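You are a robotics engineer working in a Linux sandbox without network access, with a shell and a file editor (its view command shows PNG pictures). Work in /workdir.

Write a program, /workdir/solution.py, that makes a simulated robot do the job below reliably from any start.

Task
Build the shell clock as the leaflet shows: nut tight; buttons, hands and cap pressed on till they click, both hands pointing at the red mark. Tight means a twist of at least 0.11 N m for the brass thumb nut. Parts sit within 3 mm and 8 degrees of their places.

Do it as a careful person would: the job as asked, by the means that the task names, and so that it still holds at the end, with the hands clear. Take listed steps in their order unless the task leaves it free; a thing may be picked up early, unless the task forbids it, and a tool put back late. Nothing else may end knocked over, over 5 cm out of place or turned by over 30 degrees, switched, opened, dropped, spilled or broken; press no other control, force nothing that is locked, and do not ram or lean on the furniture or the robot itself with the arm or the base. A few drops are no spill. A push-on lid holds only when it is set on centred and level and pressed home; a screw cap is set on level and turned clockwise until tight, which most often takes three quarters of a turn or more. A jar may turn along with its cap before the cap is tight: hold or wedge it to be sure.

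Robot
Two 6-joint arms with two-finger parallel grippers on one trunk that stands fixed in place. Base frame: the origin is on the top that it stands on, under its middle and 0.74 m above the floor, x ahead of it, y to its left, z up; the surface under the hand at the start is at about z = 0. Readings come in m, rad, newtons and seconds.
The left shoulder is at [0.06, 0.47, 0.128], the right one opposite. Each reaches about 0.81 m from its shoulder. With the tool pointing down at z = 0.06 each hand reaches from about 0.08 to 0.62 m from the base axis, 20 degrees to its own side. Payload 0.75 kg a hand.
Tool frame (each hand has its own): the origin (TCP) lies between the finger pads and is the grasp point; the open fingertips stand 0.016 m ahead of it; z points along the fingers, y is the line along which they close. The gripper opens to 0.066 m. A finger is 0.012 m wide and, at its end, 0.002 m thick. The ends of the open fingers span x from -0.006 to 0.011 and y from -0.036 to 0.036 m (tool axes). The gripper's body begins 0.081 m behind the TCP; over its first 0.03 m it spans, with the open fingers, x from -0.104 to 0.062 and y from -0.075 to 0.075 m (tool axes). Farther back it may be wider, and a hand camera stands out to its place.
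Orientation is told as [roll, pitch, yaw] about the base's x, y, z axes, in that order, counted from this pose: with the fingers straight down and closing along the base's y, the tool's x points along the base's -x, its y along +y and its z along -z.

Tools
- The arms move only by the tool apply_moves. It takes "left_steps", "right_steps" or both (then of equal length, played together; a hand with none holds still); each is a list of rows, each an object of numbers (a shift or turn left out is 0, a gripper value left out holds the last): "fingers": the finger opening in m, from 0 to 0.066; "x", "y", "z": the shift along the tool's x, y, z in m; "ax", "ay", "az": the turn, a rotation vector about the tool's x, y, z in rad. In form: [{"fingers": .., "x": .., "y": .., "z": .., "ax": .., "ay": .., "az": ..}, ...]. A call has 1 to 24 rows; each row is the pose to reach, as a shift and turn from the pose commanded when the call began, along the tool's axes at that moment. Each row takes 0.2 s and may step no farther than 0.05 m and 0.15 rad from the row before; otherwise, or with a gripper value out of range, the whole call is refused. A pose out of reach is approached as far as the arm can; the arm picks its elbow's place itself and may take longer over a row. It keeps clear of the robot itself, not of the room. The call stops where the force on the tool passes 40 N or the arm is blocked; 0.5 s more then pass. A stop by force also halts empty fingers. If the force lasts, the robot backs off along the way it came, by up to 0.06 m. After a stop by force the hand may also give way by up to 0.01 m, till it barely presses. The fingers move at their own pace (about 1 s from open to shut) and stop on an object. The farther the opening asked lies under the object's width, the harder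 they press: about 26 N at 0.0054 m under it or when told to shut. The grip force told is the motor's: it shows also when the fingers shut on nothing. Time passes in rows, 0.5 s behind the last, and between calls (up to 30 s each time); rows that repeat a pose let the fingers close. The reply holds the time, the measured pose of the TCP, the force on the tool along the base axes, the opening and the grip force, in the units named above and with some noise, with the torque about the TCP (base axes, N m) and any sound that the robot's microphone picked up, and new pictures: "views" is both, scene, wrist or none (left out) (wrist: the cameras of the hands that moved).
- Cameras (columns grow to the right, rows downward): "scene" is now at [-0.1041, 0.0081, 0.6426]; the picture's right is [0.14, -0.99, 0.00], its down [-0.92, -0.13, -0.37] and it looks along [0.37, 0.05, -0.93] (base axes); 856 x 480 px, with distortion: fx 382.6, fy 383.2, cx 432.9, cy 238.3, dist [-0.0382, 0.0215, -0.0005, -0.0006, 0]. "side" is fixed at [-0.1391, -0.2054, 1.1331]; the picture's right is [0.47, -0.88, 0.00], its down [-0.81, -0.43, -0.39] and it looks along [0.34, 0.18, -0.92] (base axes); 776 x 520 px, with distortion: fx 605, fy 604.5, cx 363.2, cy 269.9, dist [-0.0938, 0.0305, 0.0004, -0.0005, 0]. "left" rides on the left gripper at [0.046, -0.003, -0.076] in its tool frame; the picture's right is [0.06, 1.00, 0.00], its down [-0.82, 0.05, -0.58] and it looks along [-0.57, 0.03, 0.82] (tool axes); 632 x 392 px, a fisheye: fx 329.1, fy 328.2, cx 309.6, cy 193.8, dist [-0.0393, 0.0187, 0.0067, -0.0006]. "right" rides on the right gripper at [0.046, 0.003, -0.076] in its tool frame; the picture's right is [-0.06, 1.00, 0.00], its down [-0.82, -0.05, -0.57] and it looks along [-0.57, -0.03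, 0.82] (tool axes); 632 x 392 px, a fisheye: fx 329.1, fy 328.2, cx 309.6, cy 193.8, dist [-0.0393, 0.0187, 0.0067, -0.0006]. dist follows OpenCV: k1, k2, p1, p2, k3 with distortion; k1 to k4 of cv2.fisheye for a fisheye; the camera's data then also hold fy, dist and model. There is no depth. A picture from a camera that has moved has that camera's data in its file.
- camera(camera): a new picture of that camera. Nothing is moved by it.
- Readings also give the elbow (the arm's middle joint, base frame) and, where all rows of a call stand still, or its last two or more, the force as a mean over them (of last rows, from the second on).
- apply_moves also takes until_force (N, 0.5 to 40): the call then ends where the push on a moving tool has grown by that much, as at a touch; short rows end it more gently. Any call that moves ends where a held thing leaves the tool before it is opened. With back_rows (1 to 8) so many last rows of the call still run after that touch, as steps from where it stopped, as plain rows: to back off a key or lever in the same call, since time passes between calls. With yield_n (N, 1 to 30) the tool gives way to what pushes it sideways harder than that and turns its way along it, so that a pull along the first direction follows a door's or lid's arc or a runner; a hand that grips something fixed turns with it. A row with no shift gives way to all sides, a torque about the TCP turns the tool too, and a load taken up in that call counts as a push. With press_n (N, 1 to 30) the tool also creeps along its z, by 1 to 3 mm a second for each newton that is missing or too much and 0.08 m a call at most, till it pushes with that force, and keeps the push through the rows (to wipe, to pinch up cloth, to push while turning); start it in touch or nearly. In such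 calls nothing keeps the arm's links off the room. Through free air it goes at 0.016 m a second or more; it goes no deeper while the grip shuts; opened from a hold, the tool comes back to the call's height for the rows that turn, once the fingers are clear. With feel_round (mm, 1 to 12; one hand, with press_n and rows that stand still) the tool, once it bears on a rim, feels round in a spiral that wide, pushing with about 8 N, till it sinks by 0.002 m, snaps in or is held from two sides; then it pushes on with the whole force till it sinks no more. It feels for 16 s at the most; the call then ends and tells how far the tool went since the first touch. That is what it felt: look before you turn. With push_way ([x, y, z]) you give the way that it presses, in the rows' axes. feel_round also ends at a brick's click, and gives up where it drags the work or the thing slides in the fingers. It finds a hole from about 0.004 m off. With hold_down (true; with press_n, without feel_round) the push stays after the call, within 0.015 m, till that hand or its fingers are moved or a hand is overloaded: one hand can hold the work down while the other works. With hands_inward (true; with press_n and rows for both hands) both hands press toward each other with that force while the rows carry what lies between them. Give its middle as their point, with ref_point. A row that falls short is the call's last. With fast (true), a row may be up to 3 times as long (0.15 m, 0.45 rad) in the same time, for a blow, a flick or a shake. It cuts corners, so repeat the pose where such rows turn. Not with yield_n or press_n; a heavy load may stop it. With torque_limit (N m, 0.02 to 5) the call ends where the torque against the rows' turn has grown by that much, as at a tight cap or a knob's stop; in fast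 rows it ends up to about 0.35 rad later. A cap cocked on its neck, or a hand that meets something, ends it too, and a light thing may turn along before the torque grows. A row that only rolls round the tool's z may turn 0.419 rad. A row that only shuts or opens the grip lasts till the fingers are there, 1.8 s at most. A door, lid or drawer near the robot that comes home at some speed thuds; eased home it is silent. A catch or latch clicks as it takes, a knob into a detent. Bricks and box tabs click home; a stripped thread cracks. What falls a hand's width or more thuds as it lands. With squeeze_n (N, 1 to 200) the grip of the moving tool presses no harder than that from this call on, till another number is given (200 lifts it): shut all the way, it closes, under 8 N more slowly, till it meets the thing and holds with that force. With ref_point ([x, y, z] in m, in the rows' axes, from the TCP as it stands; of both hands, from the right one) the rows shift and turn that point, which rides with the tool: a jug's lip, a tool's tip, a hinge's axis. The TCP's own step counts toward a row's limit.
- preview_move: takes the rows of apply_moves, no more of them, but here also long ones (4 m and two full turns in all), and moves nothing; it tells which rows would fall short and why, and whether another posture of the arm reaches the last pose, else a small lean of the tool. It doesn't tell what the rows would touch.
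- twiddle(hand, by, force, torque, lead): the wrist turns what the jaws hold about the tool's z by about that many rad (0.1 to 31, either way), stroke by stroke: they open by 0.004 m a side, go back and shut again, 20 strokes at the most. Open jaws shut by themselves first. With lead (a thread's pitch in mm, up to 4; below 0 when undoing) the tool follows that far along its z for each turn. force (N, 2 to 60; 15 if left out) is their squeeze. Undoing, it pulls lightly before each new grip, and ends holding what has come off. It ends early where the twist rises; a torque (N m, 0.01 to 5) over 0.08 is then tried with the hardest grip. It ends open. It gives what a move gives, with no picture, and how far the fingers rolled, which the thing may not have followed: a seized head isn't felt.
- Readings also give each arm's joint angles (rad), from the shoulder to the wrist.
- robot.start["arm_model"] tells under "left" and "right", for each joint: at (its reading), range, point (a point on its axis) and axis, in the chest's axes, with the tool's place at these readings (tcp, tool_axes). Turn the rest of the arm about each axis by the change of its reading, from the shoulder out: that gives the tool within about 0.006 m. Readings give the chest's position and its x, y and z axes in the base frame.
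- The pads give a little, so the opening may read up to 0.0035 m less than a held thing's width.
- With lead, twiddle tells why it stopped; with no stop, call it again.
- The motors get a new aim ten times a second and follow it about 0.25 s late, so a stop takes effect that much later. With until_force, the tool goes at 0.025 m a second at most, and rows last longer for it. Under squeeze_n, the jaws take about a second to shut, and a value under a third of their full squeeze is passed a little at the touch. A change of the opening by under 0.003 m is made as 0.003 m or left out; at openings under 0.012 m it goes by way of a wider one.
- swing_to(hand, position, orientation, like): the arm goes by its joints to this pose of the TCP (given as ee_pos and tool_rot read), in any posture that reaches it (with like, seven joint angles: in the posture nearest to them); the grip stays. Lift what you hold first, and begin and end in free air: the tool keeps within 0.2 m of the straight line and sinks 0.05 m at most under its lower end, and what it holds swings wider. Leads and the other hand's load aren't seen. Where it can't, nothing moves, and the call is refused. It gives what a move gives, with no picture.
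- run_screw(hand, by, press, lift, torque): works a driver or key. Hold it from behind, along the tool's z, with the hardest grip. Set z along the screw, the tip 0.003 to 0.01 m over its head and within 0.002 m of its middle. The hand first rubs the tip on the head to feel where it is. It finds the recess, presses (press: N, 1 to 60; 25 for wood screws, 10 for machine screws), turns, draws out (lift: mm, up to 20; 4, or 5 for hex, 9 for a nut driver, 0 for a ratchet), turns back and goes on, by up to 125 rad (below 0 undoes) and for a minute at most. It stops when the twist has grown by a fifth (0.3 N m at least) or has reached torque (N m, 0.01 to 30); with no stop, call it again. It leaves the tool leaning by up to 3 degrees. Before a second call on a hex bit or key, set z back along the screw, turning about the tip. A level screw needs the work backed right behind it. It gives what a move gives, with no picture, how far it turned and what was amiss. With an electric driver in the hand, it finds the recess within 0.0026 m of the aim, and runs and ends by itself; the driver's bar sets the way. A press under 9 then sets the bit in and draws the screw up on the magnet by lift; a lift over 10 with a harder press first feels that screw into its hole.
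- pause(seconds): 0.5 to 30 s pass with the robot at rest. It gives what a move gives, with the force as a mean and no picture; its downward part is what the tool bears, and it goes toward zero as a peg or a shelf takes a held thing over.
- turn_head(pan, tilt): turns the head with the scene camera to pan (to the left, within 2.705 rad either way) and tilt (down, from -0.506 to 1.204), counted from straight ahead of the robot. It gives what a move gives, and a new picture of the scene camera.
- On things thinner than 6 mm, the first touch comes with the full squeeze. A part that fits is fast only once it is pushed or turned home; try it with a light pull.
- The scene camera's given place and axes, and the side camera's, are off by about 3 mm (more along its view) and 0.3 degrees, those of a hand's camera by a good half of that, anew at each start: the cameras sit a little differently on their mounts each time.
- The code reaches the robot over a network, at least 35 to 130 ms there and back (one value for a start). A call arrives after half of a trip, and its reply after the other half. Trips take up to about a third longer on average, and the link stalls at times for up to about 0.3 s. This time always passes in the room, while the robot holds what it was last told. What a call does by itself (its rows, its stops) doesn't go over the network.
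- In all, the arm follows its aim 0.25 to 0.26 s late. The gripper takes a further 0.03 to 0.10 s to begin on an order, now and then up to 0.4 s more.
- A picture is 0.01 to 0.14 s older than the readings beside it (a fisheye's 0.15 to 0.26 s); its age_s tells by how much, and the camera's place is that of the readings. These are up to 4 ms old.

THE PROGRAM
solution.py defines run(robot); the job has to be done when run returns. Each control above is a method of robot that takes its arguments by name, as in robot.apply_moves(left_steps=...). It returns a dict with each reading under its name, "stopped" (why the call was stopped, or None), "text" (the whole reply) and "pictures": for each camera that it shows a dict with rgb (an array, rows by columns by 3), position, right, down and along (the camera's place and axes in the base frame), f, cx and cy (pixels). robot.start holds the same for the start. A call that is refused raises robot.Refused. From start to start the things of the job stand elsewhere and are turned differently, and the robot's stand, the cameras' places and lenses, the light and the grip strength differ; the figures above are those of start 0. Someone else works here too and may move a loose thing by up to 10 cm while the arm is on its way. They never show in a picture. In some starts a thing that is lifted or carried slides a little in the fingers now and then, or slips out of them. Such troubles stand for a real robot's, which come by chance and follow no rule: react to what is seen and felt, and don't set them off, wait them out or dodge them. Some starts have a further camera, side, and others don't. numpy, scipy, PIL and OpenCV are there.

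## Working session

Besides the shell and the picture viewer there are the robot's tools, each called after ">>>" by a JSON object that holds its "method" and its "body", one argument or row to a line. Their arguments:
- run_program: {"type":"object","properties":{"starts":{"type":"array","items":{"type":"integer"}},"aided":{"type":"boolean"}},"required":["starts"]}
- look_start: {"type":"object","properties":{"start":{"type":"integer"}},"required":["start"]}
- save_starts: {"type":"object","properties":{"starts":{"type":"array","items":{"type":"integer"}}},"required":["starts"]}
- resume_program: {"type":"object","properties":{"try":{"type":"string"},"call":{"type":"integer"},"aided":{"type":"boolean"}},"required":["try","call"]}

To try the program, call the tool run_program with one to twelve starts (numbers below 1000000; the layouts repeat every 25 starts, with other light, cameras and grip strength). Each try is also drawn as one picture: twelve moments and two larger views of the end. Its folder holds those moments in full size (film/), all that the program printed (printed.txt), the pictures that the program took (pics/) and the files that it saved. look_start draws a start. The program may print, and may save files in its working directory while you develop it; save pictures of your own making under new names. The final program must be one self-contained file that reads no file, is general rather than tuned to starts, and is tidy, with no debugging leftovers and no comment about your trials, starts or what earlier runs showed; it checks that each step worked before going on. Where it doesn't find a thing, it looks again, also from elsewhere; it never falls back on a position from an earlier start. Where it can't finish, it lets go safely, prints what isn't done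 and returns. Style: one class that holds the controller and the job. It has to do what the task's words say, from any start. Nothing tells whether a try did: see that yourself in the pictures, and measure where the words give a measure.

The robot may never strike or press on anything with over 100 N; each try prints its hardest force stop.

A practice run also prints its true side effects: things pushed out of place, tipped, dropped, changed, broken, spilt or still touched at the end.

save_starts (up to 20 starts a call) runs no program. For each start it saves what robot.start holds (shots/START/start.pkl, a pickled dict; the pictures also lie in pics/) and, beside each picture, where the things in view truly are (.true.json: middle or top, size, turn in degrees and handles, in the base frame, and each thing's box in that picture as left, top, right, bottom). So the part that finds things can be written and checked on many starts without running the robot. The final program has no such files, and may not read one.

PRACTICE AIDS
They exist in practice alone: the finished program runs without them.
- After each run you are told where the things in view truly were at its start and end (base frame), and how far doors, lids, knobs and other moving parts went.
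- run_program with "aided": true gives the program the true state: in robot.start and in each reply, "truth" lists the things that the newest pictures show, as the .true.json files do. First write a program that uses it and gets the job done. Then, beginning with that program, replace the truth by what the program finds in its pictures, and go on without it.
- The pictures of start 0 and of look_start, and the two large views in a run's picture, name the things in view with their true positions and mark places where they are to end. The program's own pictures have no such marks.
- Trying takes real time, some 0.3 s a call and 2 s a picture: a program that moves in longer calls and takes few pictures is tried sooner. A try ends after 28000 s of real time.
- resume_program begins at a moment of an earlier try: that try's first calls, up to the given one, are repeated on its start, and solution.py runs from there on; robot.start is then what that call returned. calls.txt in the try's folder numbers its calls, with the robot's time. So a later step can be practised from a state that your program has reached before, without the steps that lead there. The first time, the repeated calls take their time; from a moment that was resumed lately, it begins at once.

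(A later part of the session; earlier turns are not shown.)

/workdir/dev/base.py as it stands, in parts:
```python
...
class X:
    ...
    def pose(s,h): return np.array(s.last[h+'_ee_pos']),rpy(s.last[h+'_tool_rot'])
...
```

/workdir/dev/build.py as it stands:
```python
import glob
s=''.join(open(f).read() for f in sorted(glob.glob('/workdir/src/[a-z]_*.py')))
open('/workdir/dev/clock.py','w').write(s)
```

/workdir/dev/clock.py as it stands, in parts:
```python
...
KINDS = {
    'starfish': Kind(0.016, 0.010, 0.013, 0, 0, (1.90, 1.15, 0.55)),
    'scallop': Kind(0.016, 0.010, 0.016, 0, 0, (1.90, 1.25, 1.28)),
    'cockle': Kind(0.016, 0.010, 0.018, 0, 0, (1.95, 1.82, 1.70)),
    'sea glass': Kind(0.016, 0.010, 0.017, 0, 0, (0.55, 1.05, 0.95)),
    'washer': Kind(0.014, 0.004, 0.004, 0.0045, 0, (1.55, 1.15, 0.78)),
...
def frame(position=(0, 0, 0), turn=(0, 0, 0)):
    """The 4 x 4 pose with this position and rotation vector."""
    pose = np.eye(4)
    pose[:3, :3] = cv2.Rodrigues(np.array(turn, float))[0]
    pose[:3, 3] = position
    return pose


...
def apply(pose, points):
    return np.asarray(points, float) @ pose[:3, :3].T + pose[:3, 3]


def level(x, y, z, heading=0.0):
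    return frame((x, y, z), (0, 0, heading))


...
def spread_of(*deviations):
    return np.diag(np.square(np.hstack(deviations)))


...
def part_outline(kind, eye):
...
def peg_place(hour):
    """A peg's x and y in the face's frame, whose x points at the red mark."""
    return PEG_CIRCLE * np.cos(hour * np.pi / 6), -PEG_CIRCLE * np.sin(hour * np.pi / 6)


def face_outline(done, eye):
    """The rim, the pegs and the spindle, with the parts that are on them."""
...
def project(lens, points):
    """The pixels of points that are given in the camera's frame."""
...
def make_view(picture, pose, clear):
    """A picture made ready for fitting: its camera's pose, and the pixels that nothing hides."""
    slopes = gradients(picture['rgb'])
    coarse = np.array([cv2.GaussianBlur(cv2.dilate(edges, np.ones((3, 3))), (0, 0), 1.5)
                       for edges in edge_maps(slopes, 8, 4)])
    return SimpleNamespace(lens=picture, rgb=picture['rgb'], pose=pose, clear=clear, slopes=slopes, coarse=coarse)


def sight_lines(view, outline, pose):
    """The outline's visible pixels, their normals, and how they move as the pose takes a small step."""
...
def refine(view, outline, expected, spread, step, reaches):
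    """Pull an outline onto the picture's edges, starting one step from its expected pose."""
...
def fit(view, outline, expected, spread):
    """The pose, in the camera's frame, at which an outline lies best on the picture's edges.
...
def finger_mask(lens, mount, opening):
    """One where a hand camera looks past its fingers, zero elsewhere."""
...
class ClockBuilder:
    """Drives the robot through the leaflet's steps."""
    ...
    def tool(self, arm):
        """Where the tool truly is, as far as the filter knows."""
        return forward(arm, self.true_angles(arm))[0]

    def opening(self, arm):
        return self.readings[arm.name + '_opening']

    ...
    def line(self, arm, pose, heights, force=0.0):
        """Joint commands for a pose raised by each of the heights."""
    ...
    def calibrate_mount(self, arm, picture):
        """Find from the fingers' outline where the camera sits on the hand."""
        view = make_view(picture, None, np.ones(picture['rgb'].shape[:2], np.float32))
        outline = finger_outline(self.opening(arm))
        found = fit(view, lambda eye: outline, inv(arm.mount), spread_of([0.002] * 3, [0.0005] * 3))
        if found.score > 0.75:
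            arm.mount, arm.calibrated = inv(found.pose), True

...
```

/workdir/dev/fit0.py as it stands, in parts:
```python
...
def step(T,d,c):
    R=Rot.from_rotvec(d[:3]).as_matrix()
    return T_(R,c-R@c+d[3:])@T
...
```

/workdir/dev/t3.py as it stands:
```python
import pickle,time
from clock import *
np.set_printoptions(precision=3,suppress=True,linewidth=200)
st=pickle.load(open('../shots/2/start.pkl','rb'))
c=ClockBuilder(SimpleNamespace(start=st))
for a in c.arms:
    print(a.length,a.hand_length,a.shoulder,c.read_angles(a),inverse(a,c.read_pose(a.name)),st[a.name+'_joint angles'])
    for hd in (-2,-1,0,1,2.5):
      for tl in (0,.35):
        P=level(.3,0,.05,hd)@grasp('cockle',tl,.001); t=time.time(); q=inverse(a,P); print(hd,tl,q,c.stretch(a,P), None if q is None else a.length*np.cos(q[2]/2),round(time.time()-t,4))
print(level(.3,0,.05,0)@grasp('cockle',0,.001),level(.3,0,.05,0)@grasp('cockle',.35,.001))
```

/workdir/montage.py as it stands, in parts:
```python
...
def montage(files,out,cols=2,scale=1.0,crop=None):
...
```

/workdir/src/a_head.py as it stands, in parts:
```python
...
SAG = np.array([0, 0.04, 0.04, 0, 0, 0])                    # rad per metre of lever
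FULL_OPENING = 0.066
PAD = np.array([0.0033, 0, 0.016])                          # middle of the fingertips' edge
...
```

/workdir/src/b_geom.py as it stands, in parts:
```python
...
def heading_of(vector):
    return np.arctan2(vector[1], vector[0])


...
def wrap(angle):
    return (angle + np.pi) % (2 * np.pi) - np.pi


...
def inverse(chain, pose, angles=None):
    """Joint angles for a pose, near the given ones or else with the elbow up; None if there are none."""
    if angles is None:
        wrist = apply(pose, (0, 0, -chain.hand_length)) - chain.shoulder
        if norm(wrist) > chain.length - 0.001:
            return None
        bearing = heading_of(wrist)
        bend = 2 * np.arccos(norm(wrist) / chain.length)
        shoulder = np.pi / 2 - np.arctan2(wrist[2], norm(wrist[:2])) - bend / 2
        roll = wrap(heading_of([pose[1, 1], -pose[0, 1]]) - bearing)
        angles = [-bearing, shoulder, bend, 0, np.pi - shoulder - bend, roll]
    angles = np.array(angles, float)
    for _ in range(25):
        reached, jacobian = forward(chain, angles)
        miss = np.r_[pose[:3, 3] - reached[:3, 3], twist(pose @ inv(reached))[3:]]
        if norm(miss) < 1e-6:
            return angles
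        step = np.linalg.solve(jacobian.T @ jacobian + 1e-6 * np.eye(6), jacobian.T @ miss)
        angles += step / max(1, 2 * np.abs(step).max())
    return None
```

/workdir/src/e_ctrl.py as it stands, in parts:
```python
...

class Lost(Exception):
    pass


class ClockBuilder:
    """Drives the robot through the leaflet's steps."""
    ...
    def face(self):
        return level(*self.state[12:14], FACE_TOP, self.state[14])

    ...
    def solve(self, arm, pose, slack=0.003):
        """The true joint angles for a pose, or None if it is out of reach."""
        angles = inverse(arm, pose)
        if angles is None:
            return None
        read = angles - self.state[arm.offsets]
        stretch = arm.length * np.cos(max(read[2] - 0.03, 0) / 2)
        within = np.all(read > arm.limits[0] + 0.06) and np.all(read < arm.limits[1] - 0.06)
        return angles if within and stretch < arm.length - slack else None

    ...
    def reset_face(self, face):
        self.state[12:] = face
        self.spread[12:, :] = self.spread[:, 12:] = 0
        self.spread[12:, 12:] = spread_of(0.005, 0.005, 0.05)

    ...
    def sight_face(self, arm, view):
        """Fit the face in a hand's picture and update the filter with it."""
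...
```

View /workdir/view/a.png

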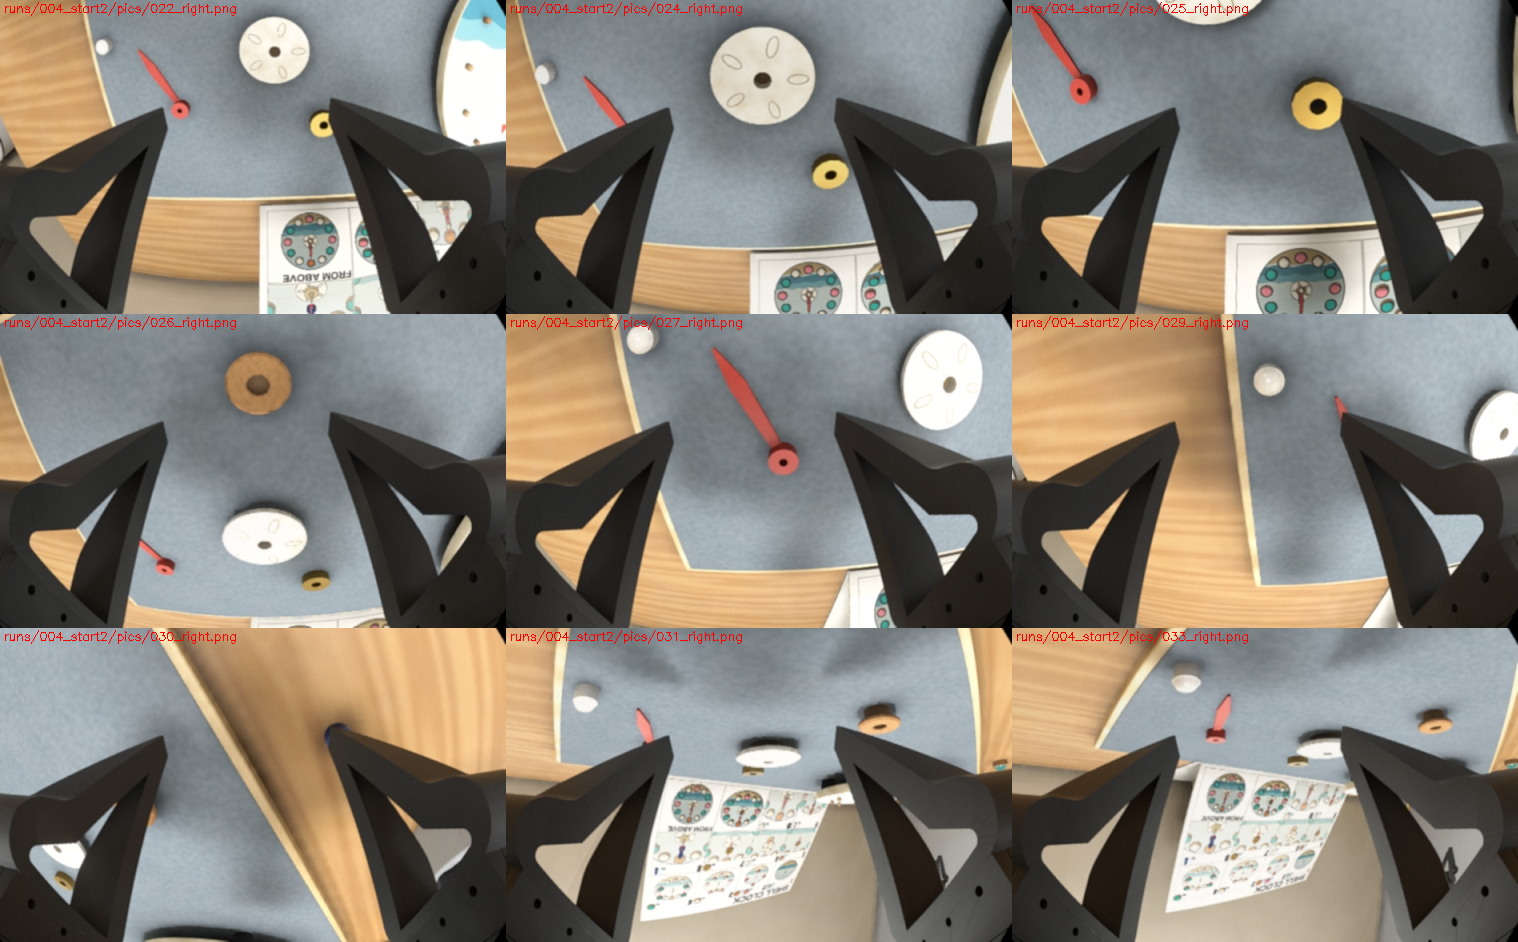

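View /workdir/view/b.png

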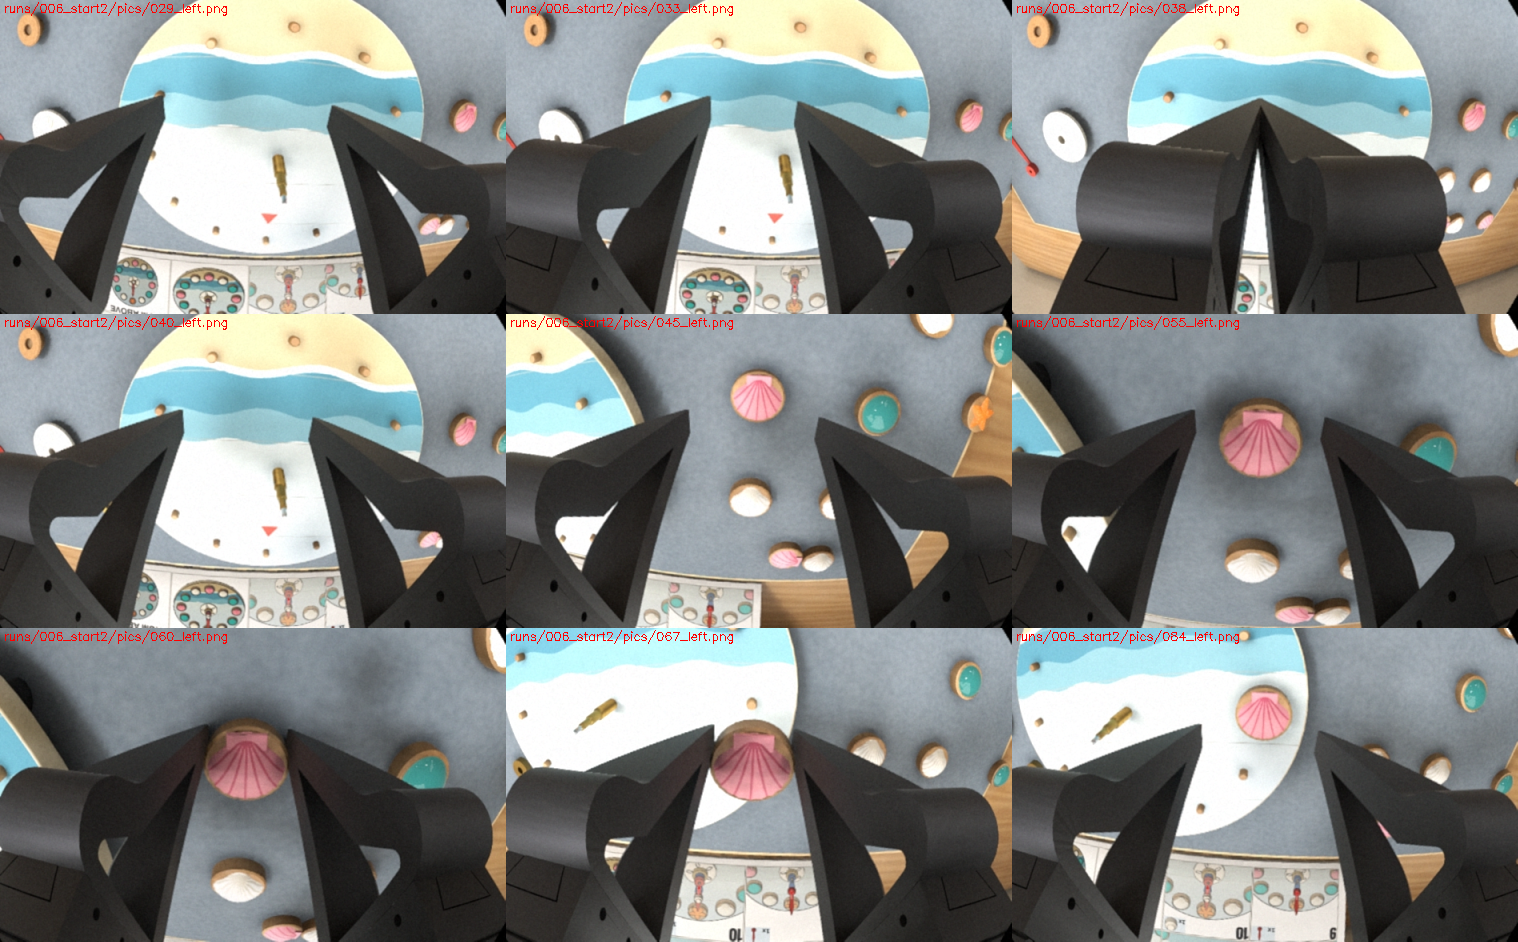

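```bash
cd /workdir; python - <<'E'
import re
p='src/b_geom.py'; s=open(p).read()
old=s[s.index("        bearing = heading_of(wrist)"):s.index("    angles = np.array(angles, float)")]
new='''        bearing = heading_of(wrist)
        bend = 2 * np.arccos(norm(wrist) / chain.length)
        shoulder = np.pi / 2 - np.arctan2(wrist[2], norm(wrist[:2])) - bend / 2 + ELBOW_OFFSET
        roll = wrap(heading_of([pose[1, 1], -pose[0, 1]]) - bearing)
        sense = np.sign(chain.axes[0, 2])
        angles = [sense * bearing, shoulder, bend + ELBOW_OFFSET, 0, np.pi - shoulder - bend, -sense * roll]
'''
s=s.replace(old,new); open(p,'w').write(s)
p='src/a_head.py'; s=open(p).read()
s=s.replace("FULL_OPENING = 0.066","ELBOW_OFFSET = 0.196                                        # the elbow's reading with the arm straight\nFULL_OPENING = 0.066"); open(p,'w').write(s)
p='src/e_ctrl.py'; s=open(p).read()
s=s.replace("np.cos(max(read[2] - 0.03, 0) / 2)","np.cos(max(read[2] - 0.03 - ELBOW_OFFSET, 0) / 2)").replace("class Lost(Exception):\n    pass\n\n\n","")
open(p,'w').write(s)
E
cd dev; python build.py; python t3.py; python - <<'E'
import pickle,numpy as np
st=pickle.load(open('../shots/2/start.pkl','rb'))
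m=st['arm_model']['right']; P=np.array(m['point']); a=P[3]-P[1]; b=P[5]-P[3]
print(np.arccos(a@b/np.linalg.norm(a)/np.linalg.norm(b)), m['at'], np.arctan2(a[0],a[2]),np.linalg.norm(a),np.linalg.norm(b))
E
```

```text
0.6058727935337443 0.1997270887986905 [0.06  0.47  0.128] [ 0.335 -0.38   1.742  0.001  1.797  0.334] [ 0.335 -0.38   1.742  0.001  1.797  0.334] [0.337, -0.38, 0.0, 1.742, 0.0, 1.796, 0.335]
-2 0 [ 1.104  0.681  1.08  -0.001  1.381 -0.897] 0.5475173547168096 0.5195876726671877 0.001
-2 0.35 [ 0.986  0.535  1.373  0.338  1.068 -1.154] 0.5038916635321572 0.4686231906585537 0.0009
-1 0 [1.098 0.686 1.071 0.    1.385 0.097] 0.5487069208999984 0.5210447164019247 0.0009
-1 0.35 [ 1.114  0.441  1.532 -0.053  0.822  0.142] 0.4756369065561286 0.43672509891016376 0.001
0 0 [1.093 0.679 1.085 0.001 1.378 1.092] 0.5469894470339988 0.5188419445414879 0.0011
0 0.35 [ 1.224  0.577  1.3   -0.358  1.166  1.349] 0.515916484765517 0.48231614686731483 0.0013
1 0 [1.093 0.665 1.11  0.001 1.367 2.092] 0.5439300596542802 0.5150030263859603 0.001
1 0.35 [ 1.206  0.863  0.778 -0.282  1.707  2.196] 0.580521153204085 0.5605583726547471 0.0011
2.5 0 [ 1.102  0.66   1.119 -0.     1.362 -2.682] 0.5426689293067407 0.5134887354162492 0.0009
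2.5 0.35 None 0.6050525000370325 None 0.0
0.6059898752298485 0.19974210873023243 [ 0.06  -0.47   0.128] [ 0.001 -0.064  1.733 -0.     1.494 -0.007] [ 0.001 -0.064  1.733 -0.     1.494 -0.007] [0.0, -0.065, 0.0, 1.735, -0.002, 1.492, -0.007]
-2 0 [1.099 0.659 1.12  0.    1.362 3.098] 0.542518331532141 0.513464012878302 0.001
-2 0.35 None 0.6114191092198067 None 0.0
-1 0 [1.094 0.665 1.108 0.001 1.367 2.093] 0.5441056575906565 0.5153107106359333 0.0009
-1 0.35 [ 1.206  0.864  0.777 -0.282  1.708  2.196] 0.5807094544176282 0.560871468473186 0.0011
0 0 [1.093 0.679 1.085 0.001 1.379 1.092] 0.547165078139049 0.5190432292065498 0.0009
0 0.35 [ 1.224  0.577  1.299 -0.358  1.166  1.349] 0.5161004705757946 0.48252099419246913 0.0009
1 0 [1.098 0.686 1.071 0.    1.385 0.098] 0.5488830142695335 0.5212301054101771 0.0009
1 0.35 [ 1.114  0.441  1.531 -0.053  0.823  0.143] 0.47580860714012446 0.43691759840026323 0.0009
2.5 0 [ 1.105  0.675  1.09  -0.001  1.376 -1.395] 0.5462551195048858 0.5181223842351422 0.0009
2.5 0.35 [ 0.966  0.654  1.164  0.36   1.326 -1.623] 0.5361698532289559 0.5061396587384002 0.0009
[[-1.     0.     0.     0.303]
 [ 0.     1.     0.     0.   ]
 [ 0.     0.    -1.     0.067]
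 [ 0.     0.     0.     1.   ]] [[-0.939  0.     0.343  0.298]
 [ 0.     1.     0.     0.   ]
 [-0.343  0.    -0.939  0.069]
 [ 0.     0.     0.     1.   ]]
1.538476910023209 [0.0007, -0.06475, 0.0, 1.73416, -0.00087, 1.49313, -0.00611] 0.13112589334460206 0.3059262819700197 0.30006359325982884
```

```bash
cd /workdir/dev; cat > ov.py <<'E'
"""overlay helpers for development"""
from clock import *
import pickle,sys,json
sys.path.insert(0,'/workdir'); from montage import montage
np.set_printoptions(precision=4,suppress=True,linewidth=200)
def draw(view,outline,pose,col=(0,255,0),im=None,S=3):
    if im is None:
        im=cv2.resize(np.ascontiguousarray(view.rgb[...,::-1]),None,fx=S,fy=S,interpolation=cv2.INTER_CUBIC)
    px,n,_=sight_lines(view,outline,pose)
    for p in px: cv2.circle(im,(int((p[0]+.5)*S),int((p[1]+.5)*S)),1,col,-1)
    return im,px
def crop(im,px,S=3,m=25,size=400):
    c=(px.min(0)+px.max(0))/2; r=np.ptp(px,axis=0).max()/2+m
    M=np.array([[size/(2*r*S),0,-(c[0]-r)*size/(2*r)],[0,size/(2*r*S),-(c[1]-r)*size/(2*r)]])
    return cv2.warpAffine(im,M,(size,size),flags=cv2.INTER_AREA)
def rect(view,pose,z,half,step=0.0001,centre=(0,0)):
    x,y=np.meshgrid(np.arange(-half[0],half[0],step)+centre[0],np.arange(half[1],-half[1],-step)+centre[1])
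    px=project(view.lens,apply(pose,np.dstack([x,y,0*x+z])))
    return cv2.remap(np.ascontiguousarray(view.rgb[...,::-1]),np.float32(px),None,cv2.INTER_CUBIC)
E
cat > c1.py <<'E'
from ov import *
st,log=pickle.load(open('../runs/004_start2/log.pkl','rb'))
c=ClockBuilder(SimpleNamespace(start=st))
arm=c.arms[1]; arm.calibrated=False
pics=[(i,o) for i,(n,k,o) in enumerate(log) if 'right' in o.get('pictures',{})]
print([i for i,o in pics])
T={'washer':(.196,-.156,.02),'sand dollar':(.296,-.156,.02)}
for t in st['truth']:
    if 'nut' in t['name']: T['nut']=(*t['centre'][:2],.012)
ims=[]
for i,o in pics[:7]:
    c.readings.update(o); p=o['pictures']['right']
    if not arm.calibrated: c.calibrate_mount(arm,p)
    v=make_view(p,c.tool(arm)@arm.mount,finger_mask(p,arm.mount,c.opening(arm)))
    for k,pos in T.items():
        ex=inv(v.pose)@level(*pos)
        f=fit(v,lambda e:part_outline(k,e),ex,spread_of([.01]*3,[.03]*3))
        if f.score>.3:
            print(i,k,round(f.score,2),f.count,f.step*1000,np.sqrt(np.diag(f.spread))*1000)
            im,px=draw(v,lambda e:part_outline(k,e),f.pose); ims.append(crop(im,px,m=10))
montage(ims,'../view/a.png',4)
E
python c1.py
```

```text
[17, 18, 19, 20, 21, 22, 23, 24, 25]
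17 sand dollar 0.96 72 [-4.4903 15.319  -3.6389  1.5969 30.4679  0.    ] [ 0.1661  0.1065  0.5125 19.716  19.3313 30.    ]
17 nut 0.81 50 [-3.1117 17.2147 -2.4648 12.6734 -1.1632  0.    ] [ 1.2983  0.5163  2.2034 25.5226 25.7602 30.    ]
18 sand dollar 0.95 72 [-1.8213  6.0599 -7.0757 30.4322 57.0977  0.0002] [ 0.1237  0.0602  0.2715 11.3551 10.7947 30.    ]
18 nut 0.88 80 [-0.7494  7.0435 -4.2701 29.439  -5.6955  0.    ] [ 0.6572  0.2538  0.7352 18.5492 17.4865 30.    ]
19 sand dollar 0.66 16 [ 3.1397  5.5308 -6.0422  2.0524 -0.5025 -0.    ] [ 0.3055  0.5931  2.2665 29.7197 29.7082 30.    ]
19 nut 0.85 70 [  3.3701   6.0464  -1.0085  17.4765 -21.991   -0.    ] [ 0.2154  0.1233  0.4152 17.513  17.2476 30.    ]
20 washer 0.88 72 [-11.3058   4.2008  -2.2843   2.7289  16.9803  -0.0001] [ 0.1236  0.0573  0.3209 20.8875 19.6108 30.    ]
20 sand dollar 0.82 78 [ -7.2256   4.7855  -3.8606  30.0286 100.3023   0.0001] [ 0.6193  0.0924  0.3917  6.4261  6.438  30.    ]
20 nut 0.98 80 [-4.9007  7.0214 -2.5114 25.1321 -4.6642 -0.    ] [ 1.5324  0.3341  0.8452 15.4057 14.2802 30.    ]
21 sand dollar 0.8 78 [  4.196    1.4283  -0.6565 -31.548    3.2405  -0.0003] [ 0.1016  0.2823  0.3075  6.6493  7.4868 30.    ]
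22 sand dollar 0.93 39 [ -3.1582   3.2804   0.8987  22.401  -13.5872  -0.0001] [ 0.3701  1.0844  0.8022 14.6944 14.2449 30.    ]
```

View /workdir/view/a.png

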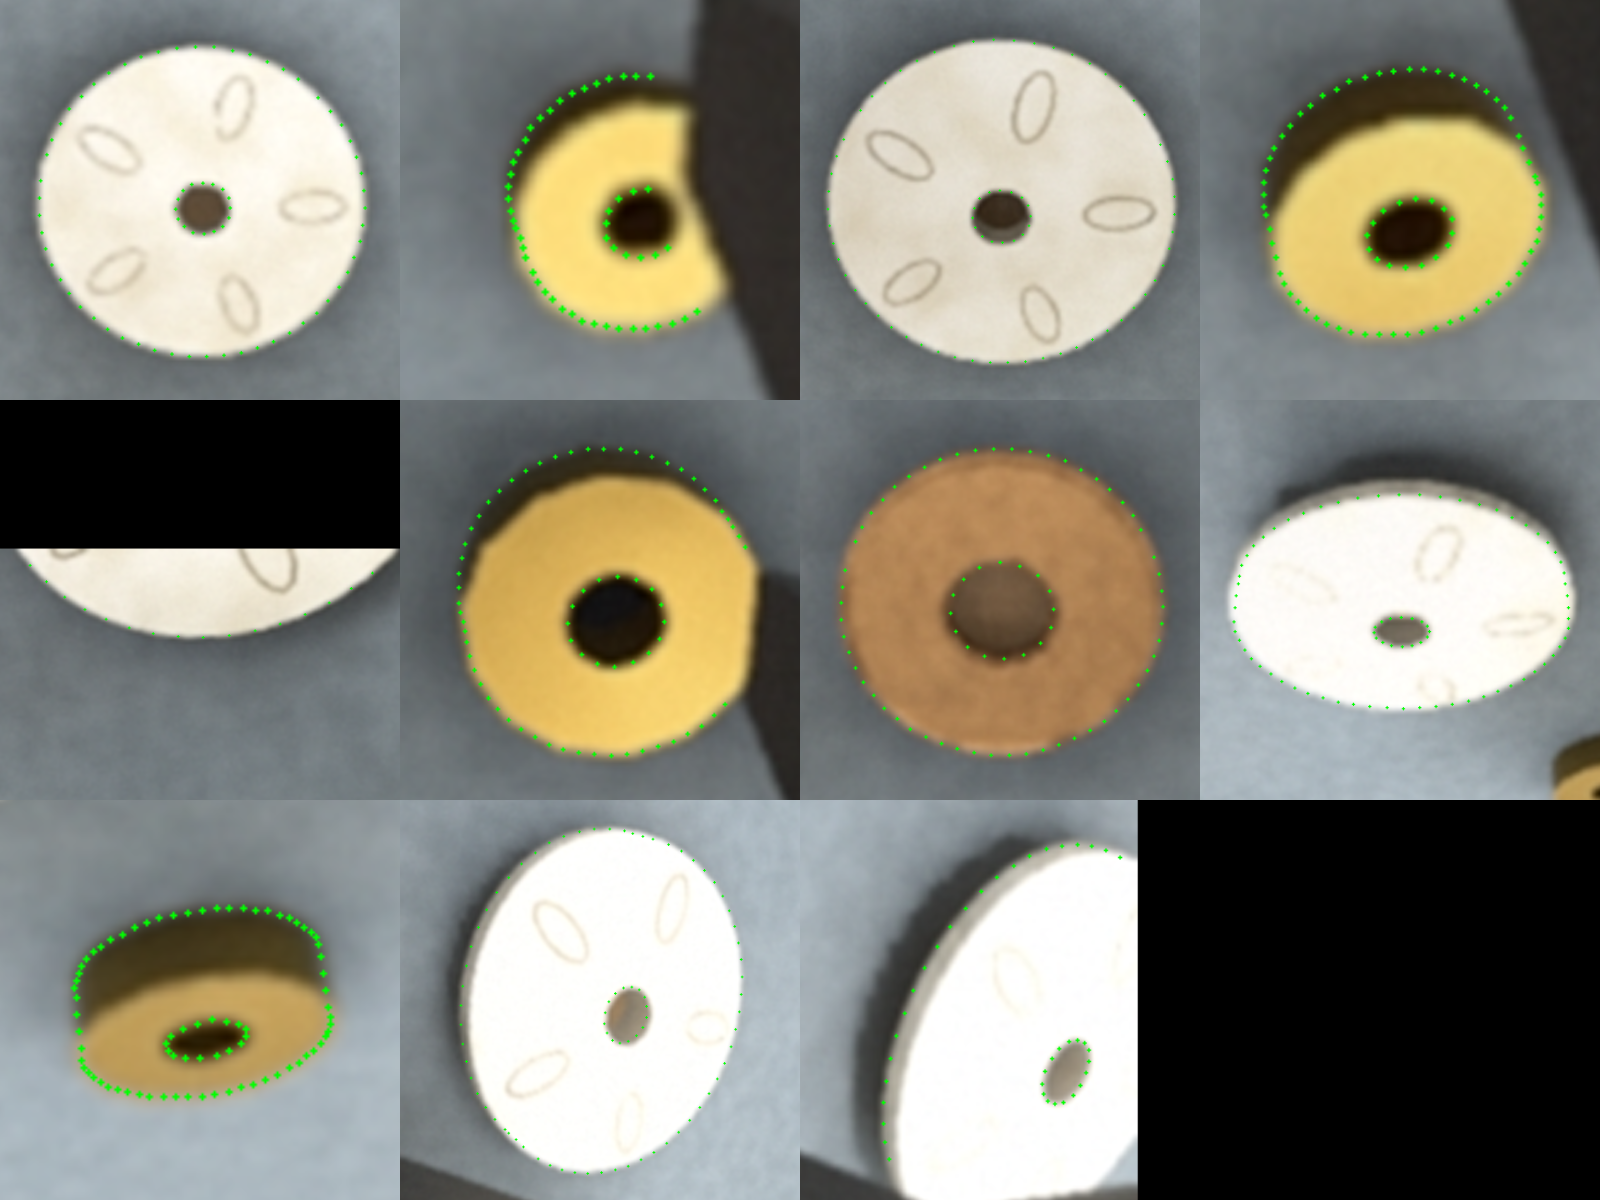

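```bash
cd /workdir/dev; cat > c2.py <<'E'
from ov import *
import clock
st,log=pickle.load(open('../runs/004_start2/log.pkl','rb'))
c=ClockBuilder(SimpleNamespace(start=st))
arm=c.arms[1]
V={}
for i,(n,k,o) in enumerate(log):
    if 'right' in o.get('pictures',{}):
        c.readings.update(o); p=o['pictures']['right']
        if not arm.calibrated: c.calibrate_mount(arm,p)
        V[i]=make_view(p,c.tool(arm)@arm.mount,finger_mask(p,arm.mount,c.opening(arm)))
for wall in (.003,.004,.005,.006,.007):
  for h in (.006,.007):
    KINDS['sand dollar']=KINDS['sand dollar']._replace(wall=wall,height=h)
    out=[]
    for i in (17,18,20,21,22):
        v=V[i]; f=fit(v,lambda e:part_outline('sand dollar',e),inv(v.pose)@level(.296,-.156,.02),spread_of([.01]*3,[.03]*3))
        out.append('%.2f (%4.0f %4.0f z%.1f)'%(f.score,*f.step[3:5]*1000,f.step[2]*1000))
    print(wall,h,*out)
def grid(im,step=50):
    im=im.copy()
    for k in range(0,max(im.shape),step): cv2.line(im,(k,0),(k,12),(0,255,0)); cv2.line(im,(0,k),(12,k),(0,255,0))
    return im
v=V[21]
pose=inv(v.pose)@level(.33,-.235,.012)
cv2.imwrite('../view/a.png',grid(rect(v,pose,0.001,(.07,.05),centre=(-.02,-.02))))
E
python c2.py
```

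```text
0.003 0.006 0.96 (  14   -4 z0.5) 0.97 (  27   -2 z-3.4) 0.86 (  27  -10 z0.8) 0.91 (  33  -14 z3.1) 0.91 (  39  -23 z3.4)
0.003 0.007 0.95 (  17  -12 z0.4) 0.94 (  25  -15 z-3.6) 0.80 (  28  -14 z0.6) 0.83 (  42  -15 z2.8) 0.91 (  23  -14 z0.9)
0.004 0.006 0.97 (  12    6 z-0.5) 0.98 (  28   14 z-4.3) 0.85 (  27    9 z0.0) 0.90 (  13   -8 z2.4) 0.91 (  39  -23 z3.4)
0.004 0.007 0.96 (  14   -2 z-0.6) 0.96 (  27   -1 z-4.5) 0.87 (  28    4 z-0.3) 0.89 (  24  -10 z1.9) 0.94 (  22  -10 z1.0)
0.005 0.006 0.97 (   6   18 z-1.5) 0.97 (  30   36 z-5.1) 0.88 (  30   74 z-1.0) 0.88 ( -39    4 z1.5) 0.92 ( -47   23 z1.4)
0.005 0.007 0.97 (  12    8 z-1.6) 0.97 (  27   15 z-5.4) 0.88 (  28   22 z-1.3) 0.91 (   5   -5 z1.1) 0.93 (  23  -13 z0.9)
0.006 0.006 0.96 (   2   29 z-2.5) 0.94 (  29   55 z-5.9) 0.86 (  30   96 z-1.5) 0.84 ( -59   14 z0.8) 0.92 ( -47   23 z1.4)
0.006 0.007 0.97 (   6   18 z-2.6) 0.97 (  30   36 z-6.3) 0.84 (  30   39 z-2.3) 0.88 ( -16    2 z0.4) 0.94 (  22  -10 z1.0)
0.007 0.006 0.96 (  -1   43 z-3.5) 0.89 (  25   67 z-6.9) 0.77 (  32  113 z-2.2) 0.78 ( -79   18 z0.2) 0.92 ( -47   23 z1.4)
0.007 0.007 0.96 (   2   30 z-3.6) 0.95 (  30   57 z-7.1) 0.82 (  30  100 z-3.9) 0.80 ( -32    3 z-0.7) 0.93 (  22  -14 z0.9)
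```

View /workdir/view/a.png

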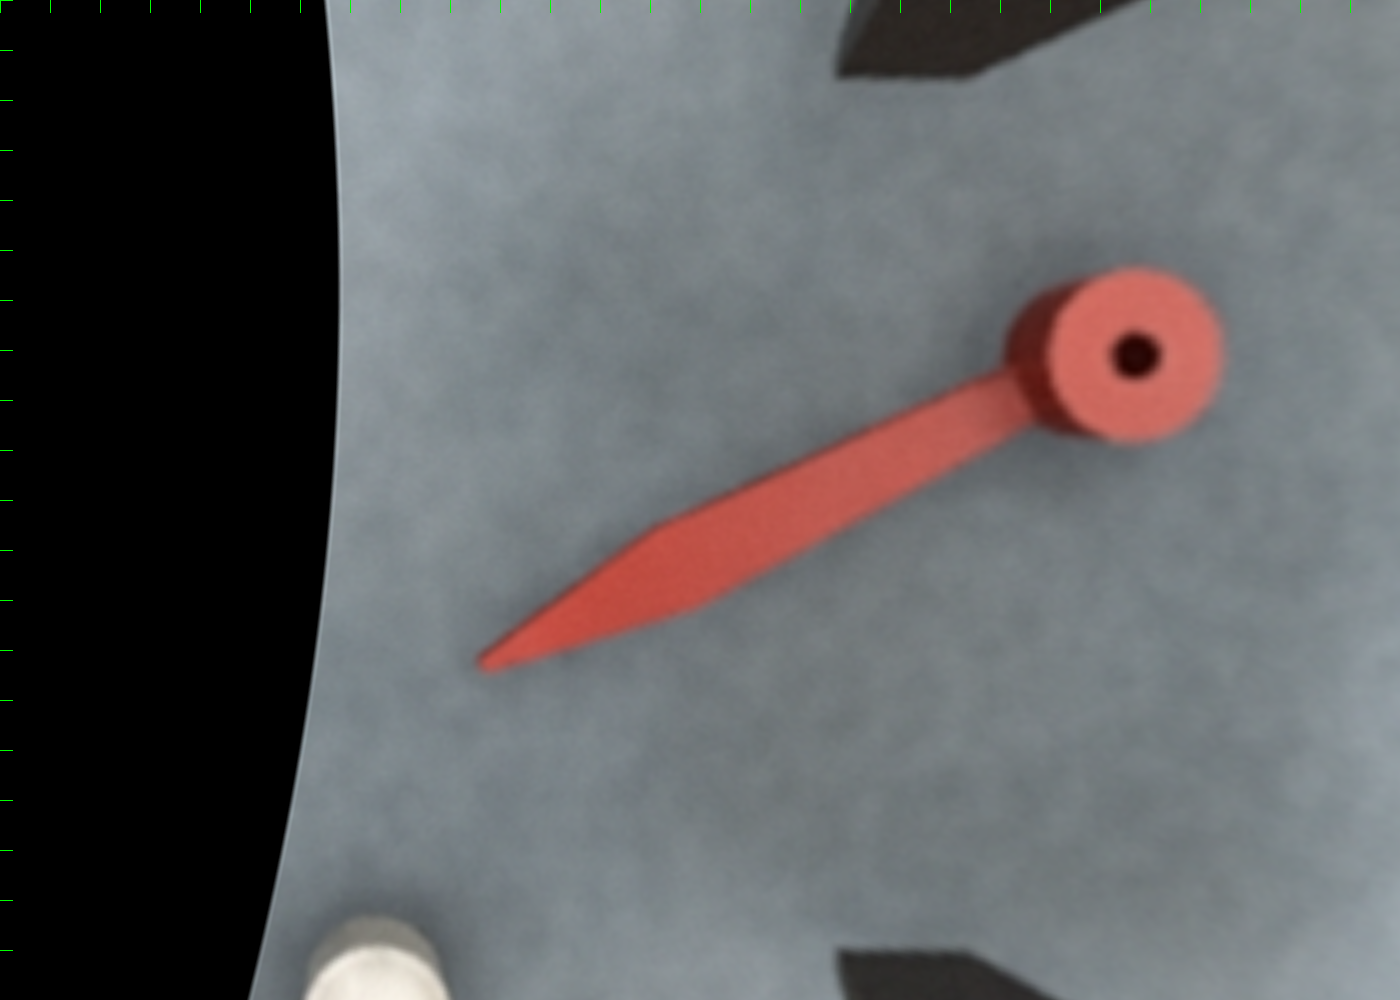

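```bash
cd /workdir/dev; cat > c3.py <<'E'
from ov import *
import time
st,log=pickle.load(open('../runs/004_start2/log.pkl','rb'))
c=ClockBuilder(SimpleNamespace(start=st))
arm=c.arms[0]; c.reset_face([.296,.044,0])
ims=[];sp=[]
for i,(n,k,o) in enumerate(log):
    if 'left' in o.get('pictures',{}):
        c.readings.update(o); p=o['pictures']['left']
        if not arm.calibrated: c.calibrate_mount(arm,p)
        v=make_view(p,c.tool(arm)@arm.mount,finger_mask(p,arm.mount,c.opening(arm)))
        c.spread[:6,:6]+=np.eye(6)*.01**2
        t=time.time(); ok=c.sight_face(arm,v); t=time.time()-t
        pose=inv(v.pose)@c.face()
        f=refine(v,lambda e:face_outline([],e),pose,spread_of([.001]*3,[.005]*3),np.zeros(6),(3,3))
        print(i,ok,round(f.score,2),getattr(f,'count',0),c.state[:6]*1000,c.state[12:],round(t,2),p['age_s'])
        if ok and f.score>.3:
            im,px=draw(v,lambda e:face_outline([],e),pose,S=1); ims.append(im)
            for P in ((0,0),peg_place(12)):
                eye=inv(pose)[:3,3]; h=heading_of(eye[:2]-P)
                pl=pose@level(*P,0,h+np.pi/2)@frame(turn=(np.pi/2,0,0))
                r=rect(v,pl,0,(.008,.028),step=.00008,centre=(0,.022))
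                for z in range(0,50,5): cv2.line(r,(0,int((50-z)/.08)),(14,int((50-z)/.08)),(0,0,255))
                cv2.line(r,(100,0),(100,20),(0,0,255))
                cv2.putText(r,'%d %.0f'%(i,np.degrees(np.arctan2(eye[2]-.02,norm(eye[:2]-P)))),(20,20),0,.6,(0,0,0))
                if P==(0,0) and r.mean()>60: sp.append(r)
montage(ims[:9],'../view/a.png',3,.8); montage(sp[:8],'../view/b.png',8)
E
python c3.py
```

```text
1 True 0.92 115 [-1.9939 -9.5489  0.905  25.3599 18.3651 -9.1691] [0.2959 0.0434 0.0083] 0.09 0.229
2 False 0 0 [-1.9939 -9.5489  0.905  25.3599 18.3651 -9.1691] [0.2959 0.0434 0.0083] 0.01 0.232
3 False 0 0 [-1.9939 -9.5489  0.905  25.3599 18.3651 -9.1691] [0.2959 0.0434 0.0083] 0.01 0.235
4 False 0.01 44 [-1.9939 -9.5489  0.905  25.3599 18.3651 -9.1691] [0.2959 0.0434 0.0083] 0.14 0.229
5 True 0.98 25 [ 1.7544 -4.2332 -2.8845 24.8688 16.2372 -5.4403] [0.2939 0.0531 0.0091] 0.06 0.232
6 True 0.85 234 [-13.4873   3.4314   7.6517 -20.4472 -31.647   22.8186] [0.2984 0.043  0.0406] 0.11 0.225
7 True 0.88 218 [ -6.1144  -8.9968 -24.8655  18.1896  28.8258  16.9636] [0.2974 0.0452 0.0359] 0.12 0.229
8 True 0.86 213 [  8.0813  -6.9603 -10.4822  19.6664  18.198    9.946 ] [0.2996 0.0438 0.0197] 0.12 0.223
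9 False 0.12 168 [  8.0813  -6.9603 -10.4822  19.6664  18.198    9.946 ] [0.2996 0.0438 0.0197] 0.21 0.247
11 False 0.14 58 [  8.0813  -6.9603 -10.4822  19.6664  18.198    9.946 ] [0.2996 0.0438 0.0197] 0.15 0.234
12 False 0.08 39 [  8.0813  -6.9603 -10.4822  19.6664  18.198    9.946 ] [0.2996 0.0438 0.0197] 0.14 0.239
14 False 0.29 333 [  8.0813  -6.9603 -10.4822  19.6664  18.198    9.946 ] [0.2996 0.0438 0.0197] 0.26 0.233
15 False 0.27 233 [  8.0813  -6.9603 -10.4822  19.6664  18.198    9.946 ] [0.2996 0.0438 0.0197] 0.26 0.237
```

View /workdir/view/b.png

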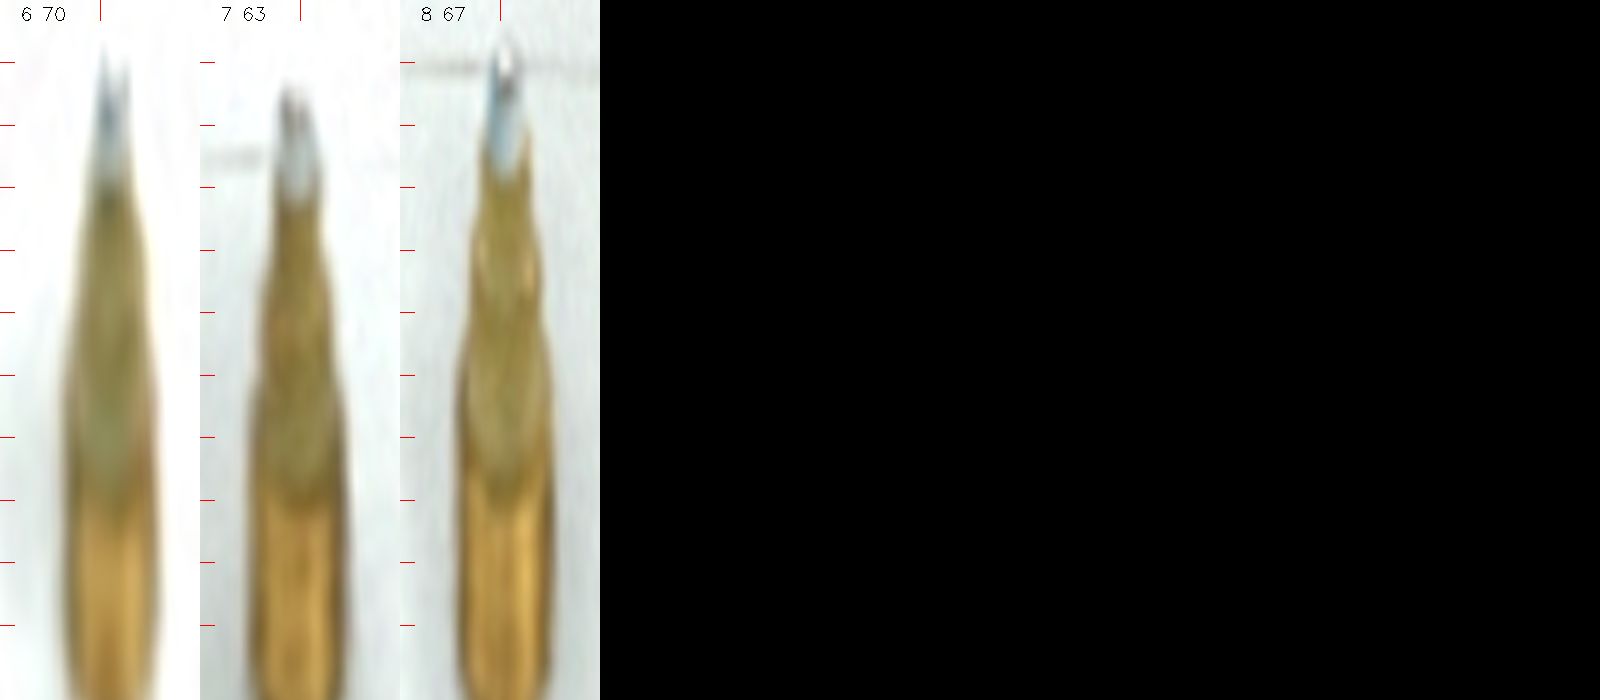

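```bash
cd /workdir; grep -n "TEXT" runs/006_start2/log.txt | cut -c1-330 | head; tail -22 runs/006_start2/log.txt | cut -c1-220; df -h /workdir | tail -1; head -5 runs/006_start2/calls.txt | cut -c1-200; python - <<'E'
import json
for s in (7,8,11,18,20):
    for t in json.load(open(f'shots/{s}/pics/000_scene.true.json'))['things']:
        if t['tilt']>2: print(s,t)
E
```

```text
1:   TEXT ['left hand would fall short: row 2 (row 2: joint 5 at its end (1 is at the shoulder); short by 0.245 m and 0.0 rad; no clear posture reaches the last pose from here)']
3:   TEXT ['left_mean force: [-0.96, -0.18, -0.44]', 'right_mean force: [-2.34, -4.81, -1.66]']
5:   TEXT ['left_mean force: [-0.93, -0.22, -1.0]', 'right_mean force: [-0.76, -0.07, -2.43]']
7:   TEXT ['left_mean force: [-1.01, -0.29, -1.07]', 'right_mean force: [2.65, 6.54, 1.06]']
9:   TEXT ['left_mean force: [-0.88, -0.43, -0.78]', 'right_mean force: [-2.45, -7.86, -1.36]']
11:   TEXT ['left_mean force: [-0.93, -0.23, -0.6]', 'right_mean force: [3.05, 9.44, 0.78]']
13:   TEXT ['left_mean force: [-0.81, -0.16, -0.36]', 'right_mean force: [2.64, 9.28, 0.53]']
15:   TEXT ['left_mean force: [-1.01, -0.24, -0.63]', 'right_mean force: [3.29, 9.83, 0.96]']
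18:   TEXT ['left_mean force: [-0.66, 0.08, -0.56]', 'right_mean force: [1.38, 4.44, -0.34]']
21:   TEXT ['left_mean force: [-0.69, -0.08, -0.3]', 'right_mean force: [0.58, 2.99, -1.04]']
   TEXT ['left_mean force: [-3.6, 4.49, -0.59]', 'right_mean force: [0.48, 0.33, -0.08]']
60 go left err [-0.8 -1.9  0.2] dq [ 0.  1. -6. 12.  1. -3.] res [  0.4  -2.1   3.8 -10.8   0.    0.1] F [-4.4, 5.5, -0.8] None
look 0.73 dp [-0.2 -0.4  0. ] dr [-0.34  0.61 -0.24]
[{'name': 'scallop button', 'centre': [0.414, 0.37, 0.02], 'size': [0.032, 0.032, 0.016], 'yaw': 141.0, 'tilt': 0, 'foot_top_z': [0.012, 0.028]}, {'name': 'scallop button', 'centre': [0.299, 0.131, 0.061], 'size': [0.032
   TEXT ['left_mean force: [4.34, -4.58, -0.83]', 'right_mean force: [0.52, 0.65, -0.24]']
62 go left err [-0.4 -0.3 -0.8] dq [  3. -10.  15.   0.  -5.   3.] res [ -2.6  -1.5  -0.7   3.1   1.8 -12.9] F [3.8, -5.4, -1.2] None
   TEXT ['left_mean force: [-0.71, 0.26, -2.76]', 'right_mean force: [0.45, 0.57, -0.35]']
63 go left err [-0.4 -3.   3.2] dq [ -3.  -1.  -1.   3.   2. -13.] res [  0.4   1.4   9.6 -12.3  -5.3  -3.4] F [-0.6, 1.1, -2.6] None
   TEXT ['left_mean force: [-0.07, -1.21, 1.8]', 'right_mean force: [0.43, 0.54, -0.09]']
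64 go left err [ 2.4 -0.4 -1.4] dq [  0.   1.  10. -12.  -5.  -3.] res [ 0.6 -6.1  4.2  8.3  3.5  7. ] F [0.4, -1.6, 2.6] None
look 0.74 dp [ 0.1 -0.6  0.7] dr [-0.57  1.04 -0.23]
[{'name': 'scallop button', 'centre': [0.414, 0.37, 0.02], 'size': [0.032, 0.032, 0.016], 'yaw': 141.0, 'tilt': 0, 'foot_top_z': [0.012, 0.028]}, {'name': 'scallop button', 'centre': [0.298, 0.133, 0.06], 'size': [0.032,
   TEXT ['left_mean force: [-0.62, 0.94, 9.97]', 'right_mean force: [0.29, 0.48, -0.13]', 'the left tool went since the first touch: [-0.0076, 0.0015, -0.0067]', 'heard: snap', 'stopped in row 10 (left hand): it sank and
66 press left t 83.8 p [0.2874 0.135  0.0571] rot [0.009, -0.011, 0.0] F [1.2, -3.9, 3.9] T [0.36, 0.09, -0.08] op 0.03 31.9 stop stopped in row 10 (left hand): it sank and bears again, or is held from two sides; the com
[{'name': 'scallop button', 'centre': [0.414, 0.37, 0.02], 'size': [0.032, 0.032, 0.016], 'yaw': 141.0, 'tilt': 0, 'foot_top_z': [0.012, 0.028]}, {'name': 'scallop button', 'centre': [0.291, 0.135, 0.05], 'size': [0.032,
   TEXT ['left_mean force: [1.7, -3.34, 4.21]', 'right_mean force: [0.53, 0.59, -0.17]']
68 still left t 85.2 p [0.2874 0.135  0.0572] rot [0.009, -0.011, 0.0] F [1.5, -3.4, 4.7] T [0.33, 0.05, -0.04] op 0.03 32.0 stop None
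   TEXT ['left_mean force: [-0.31, -0.28, -0.54]', 'right_mean force: [0.35, 0.31, -0.37]']
69 open left t 86.7 p [0.2871 0.1352 0.0573] rot [0.009, -0.009, 0.0] F [-1.0, 0.1, 0.6] T [-0.05, -0.03, 0.01] op 0.0448 0.1 stop None
   TEXT ['left_mean force: [-0.01, -0.08, -2.92]', 'right_mean force: [0.41, 0.06, -0.22]']
70 go left err [ 0.6 -1.9  6.2] dq [  0. -67. -84.   1. 151.  -2.] res [-0.8 17.3 -3.  -1.1 12.5 -2.2] F [0.5, -1.5, -2.7] None
[{'name': 'scallop button', 'centre': [0.414, 0.37, 0.02], 'size': [0.032, 0.032, 0.016], 'yaw': 141.0, 'tilt': 0, 'foot_top_z': [0.012, 0.028]}, {'name': 'scallop button', 'centre': [0.291, 0.135, 0.05], 'size': [0.032,
/dev/vda        252G  1.9G   80G   3% /
1 0.1 s preview_move
2 3.4 s apply_moves
3 4.6 s apply_moves
4 5.8 s apply_moves
5 7.7 s apply_moves
7 {'name': 'cockle button', 'centre': [0.118, 0.257, 0.017], 'size': [0.032, 0.032, 0.018], 'yaw': 158.0, 'tilt': 43, 'foot_top_z': [-0.003, 0.037], 'box': [273, 283, 292, 301]}
8 {'name': 'cockle button', 'centre': [0.512, 0.263, 0.009], 'size': [0.032, 0.032, 0.018], 'yaw': -92.0, 'tilt': 159, 'foot_top_z': [-0.008, 0.025], 'box': [371, 73, 387, 86]}
11 {'name': 'sea glass button', 'centre': [0.115, 0.237, 0.015], 'size': [0.032, 0.032, 0.017], 'yaw': -1.0, 'tilt': 30, 'foot_top_z': [0.0, 0.031], 'box': [358, 320, 375, 338]}
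18 {'name': 'scallop button', 'centre': [0.522, 0.251, 0.017], 'size': [0.032, 0.032, 0.016], 'yaw': 18.0, 'tilt': 45, 'foot_top_z': [-0.003, 0.036], 'box': [311, 155, 325, 163]}
20 {'name': 'cockle button', 'centre': [0.168, 0.185, 0.017], 'size': [0.032, 0.032, 0.018], 'yaw': 157.0, 'tilt': 43, 'foot_top_z': [-0.003, 0.037], 'box': [292, 277, 310, 294]}
```

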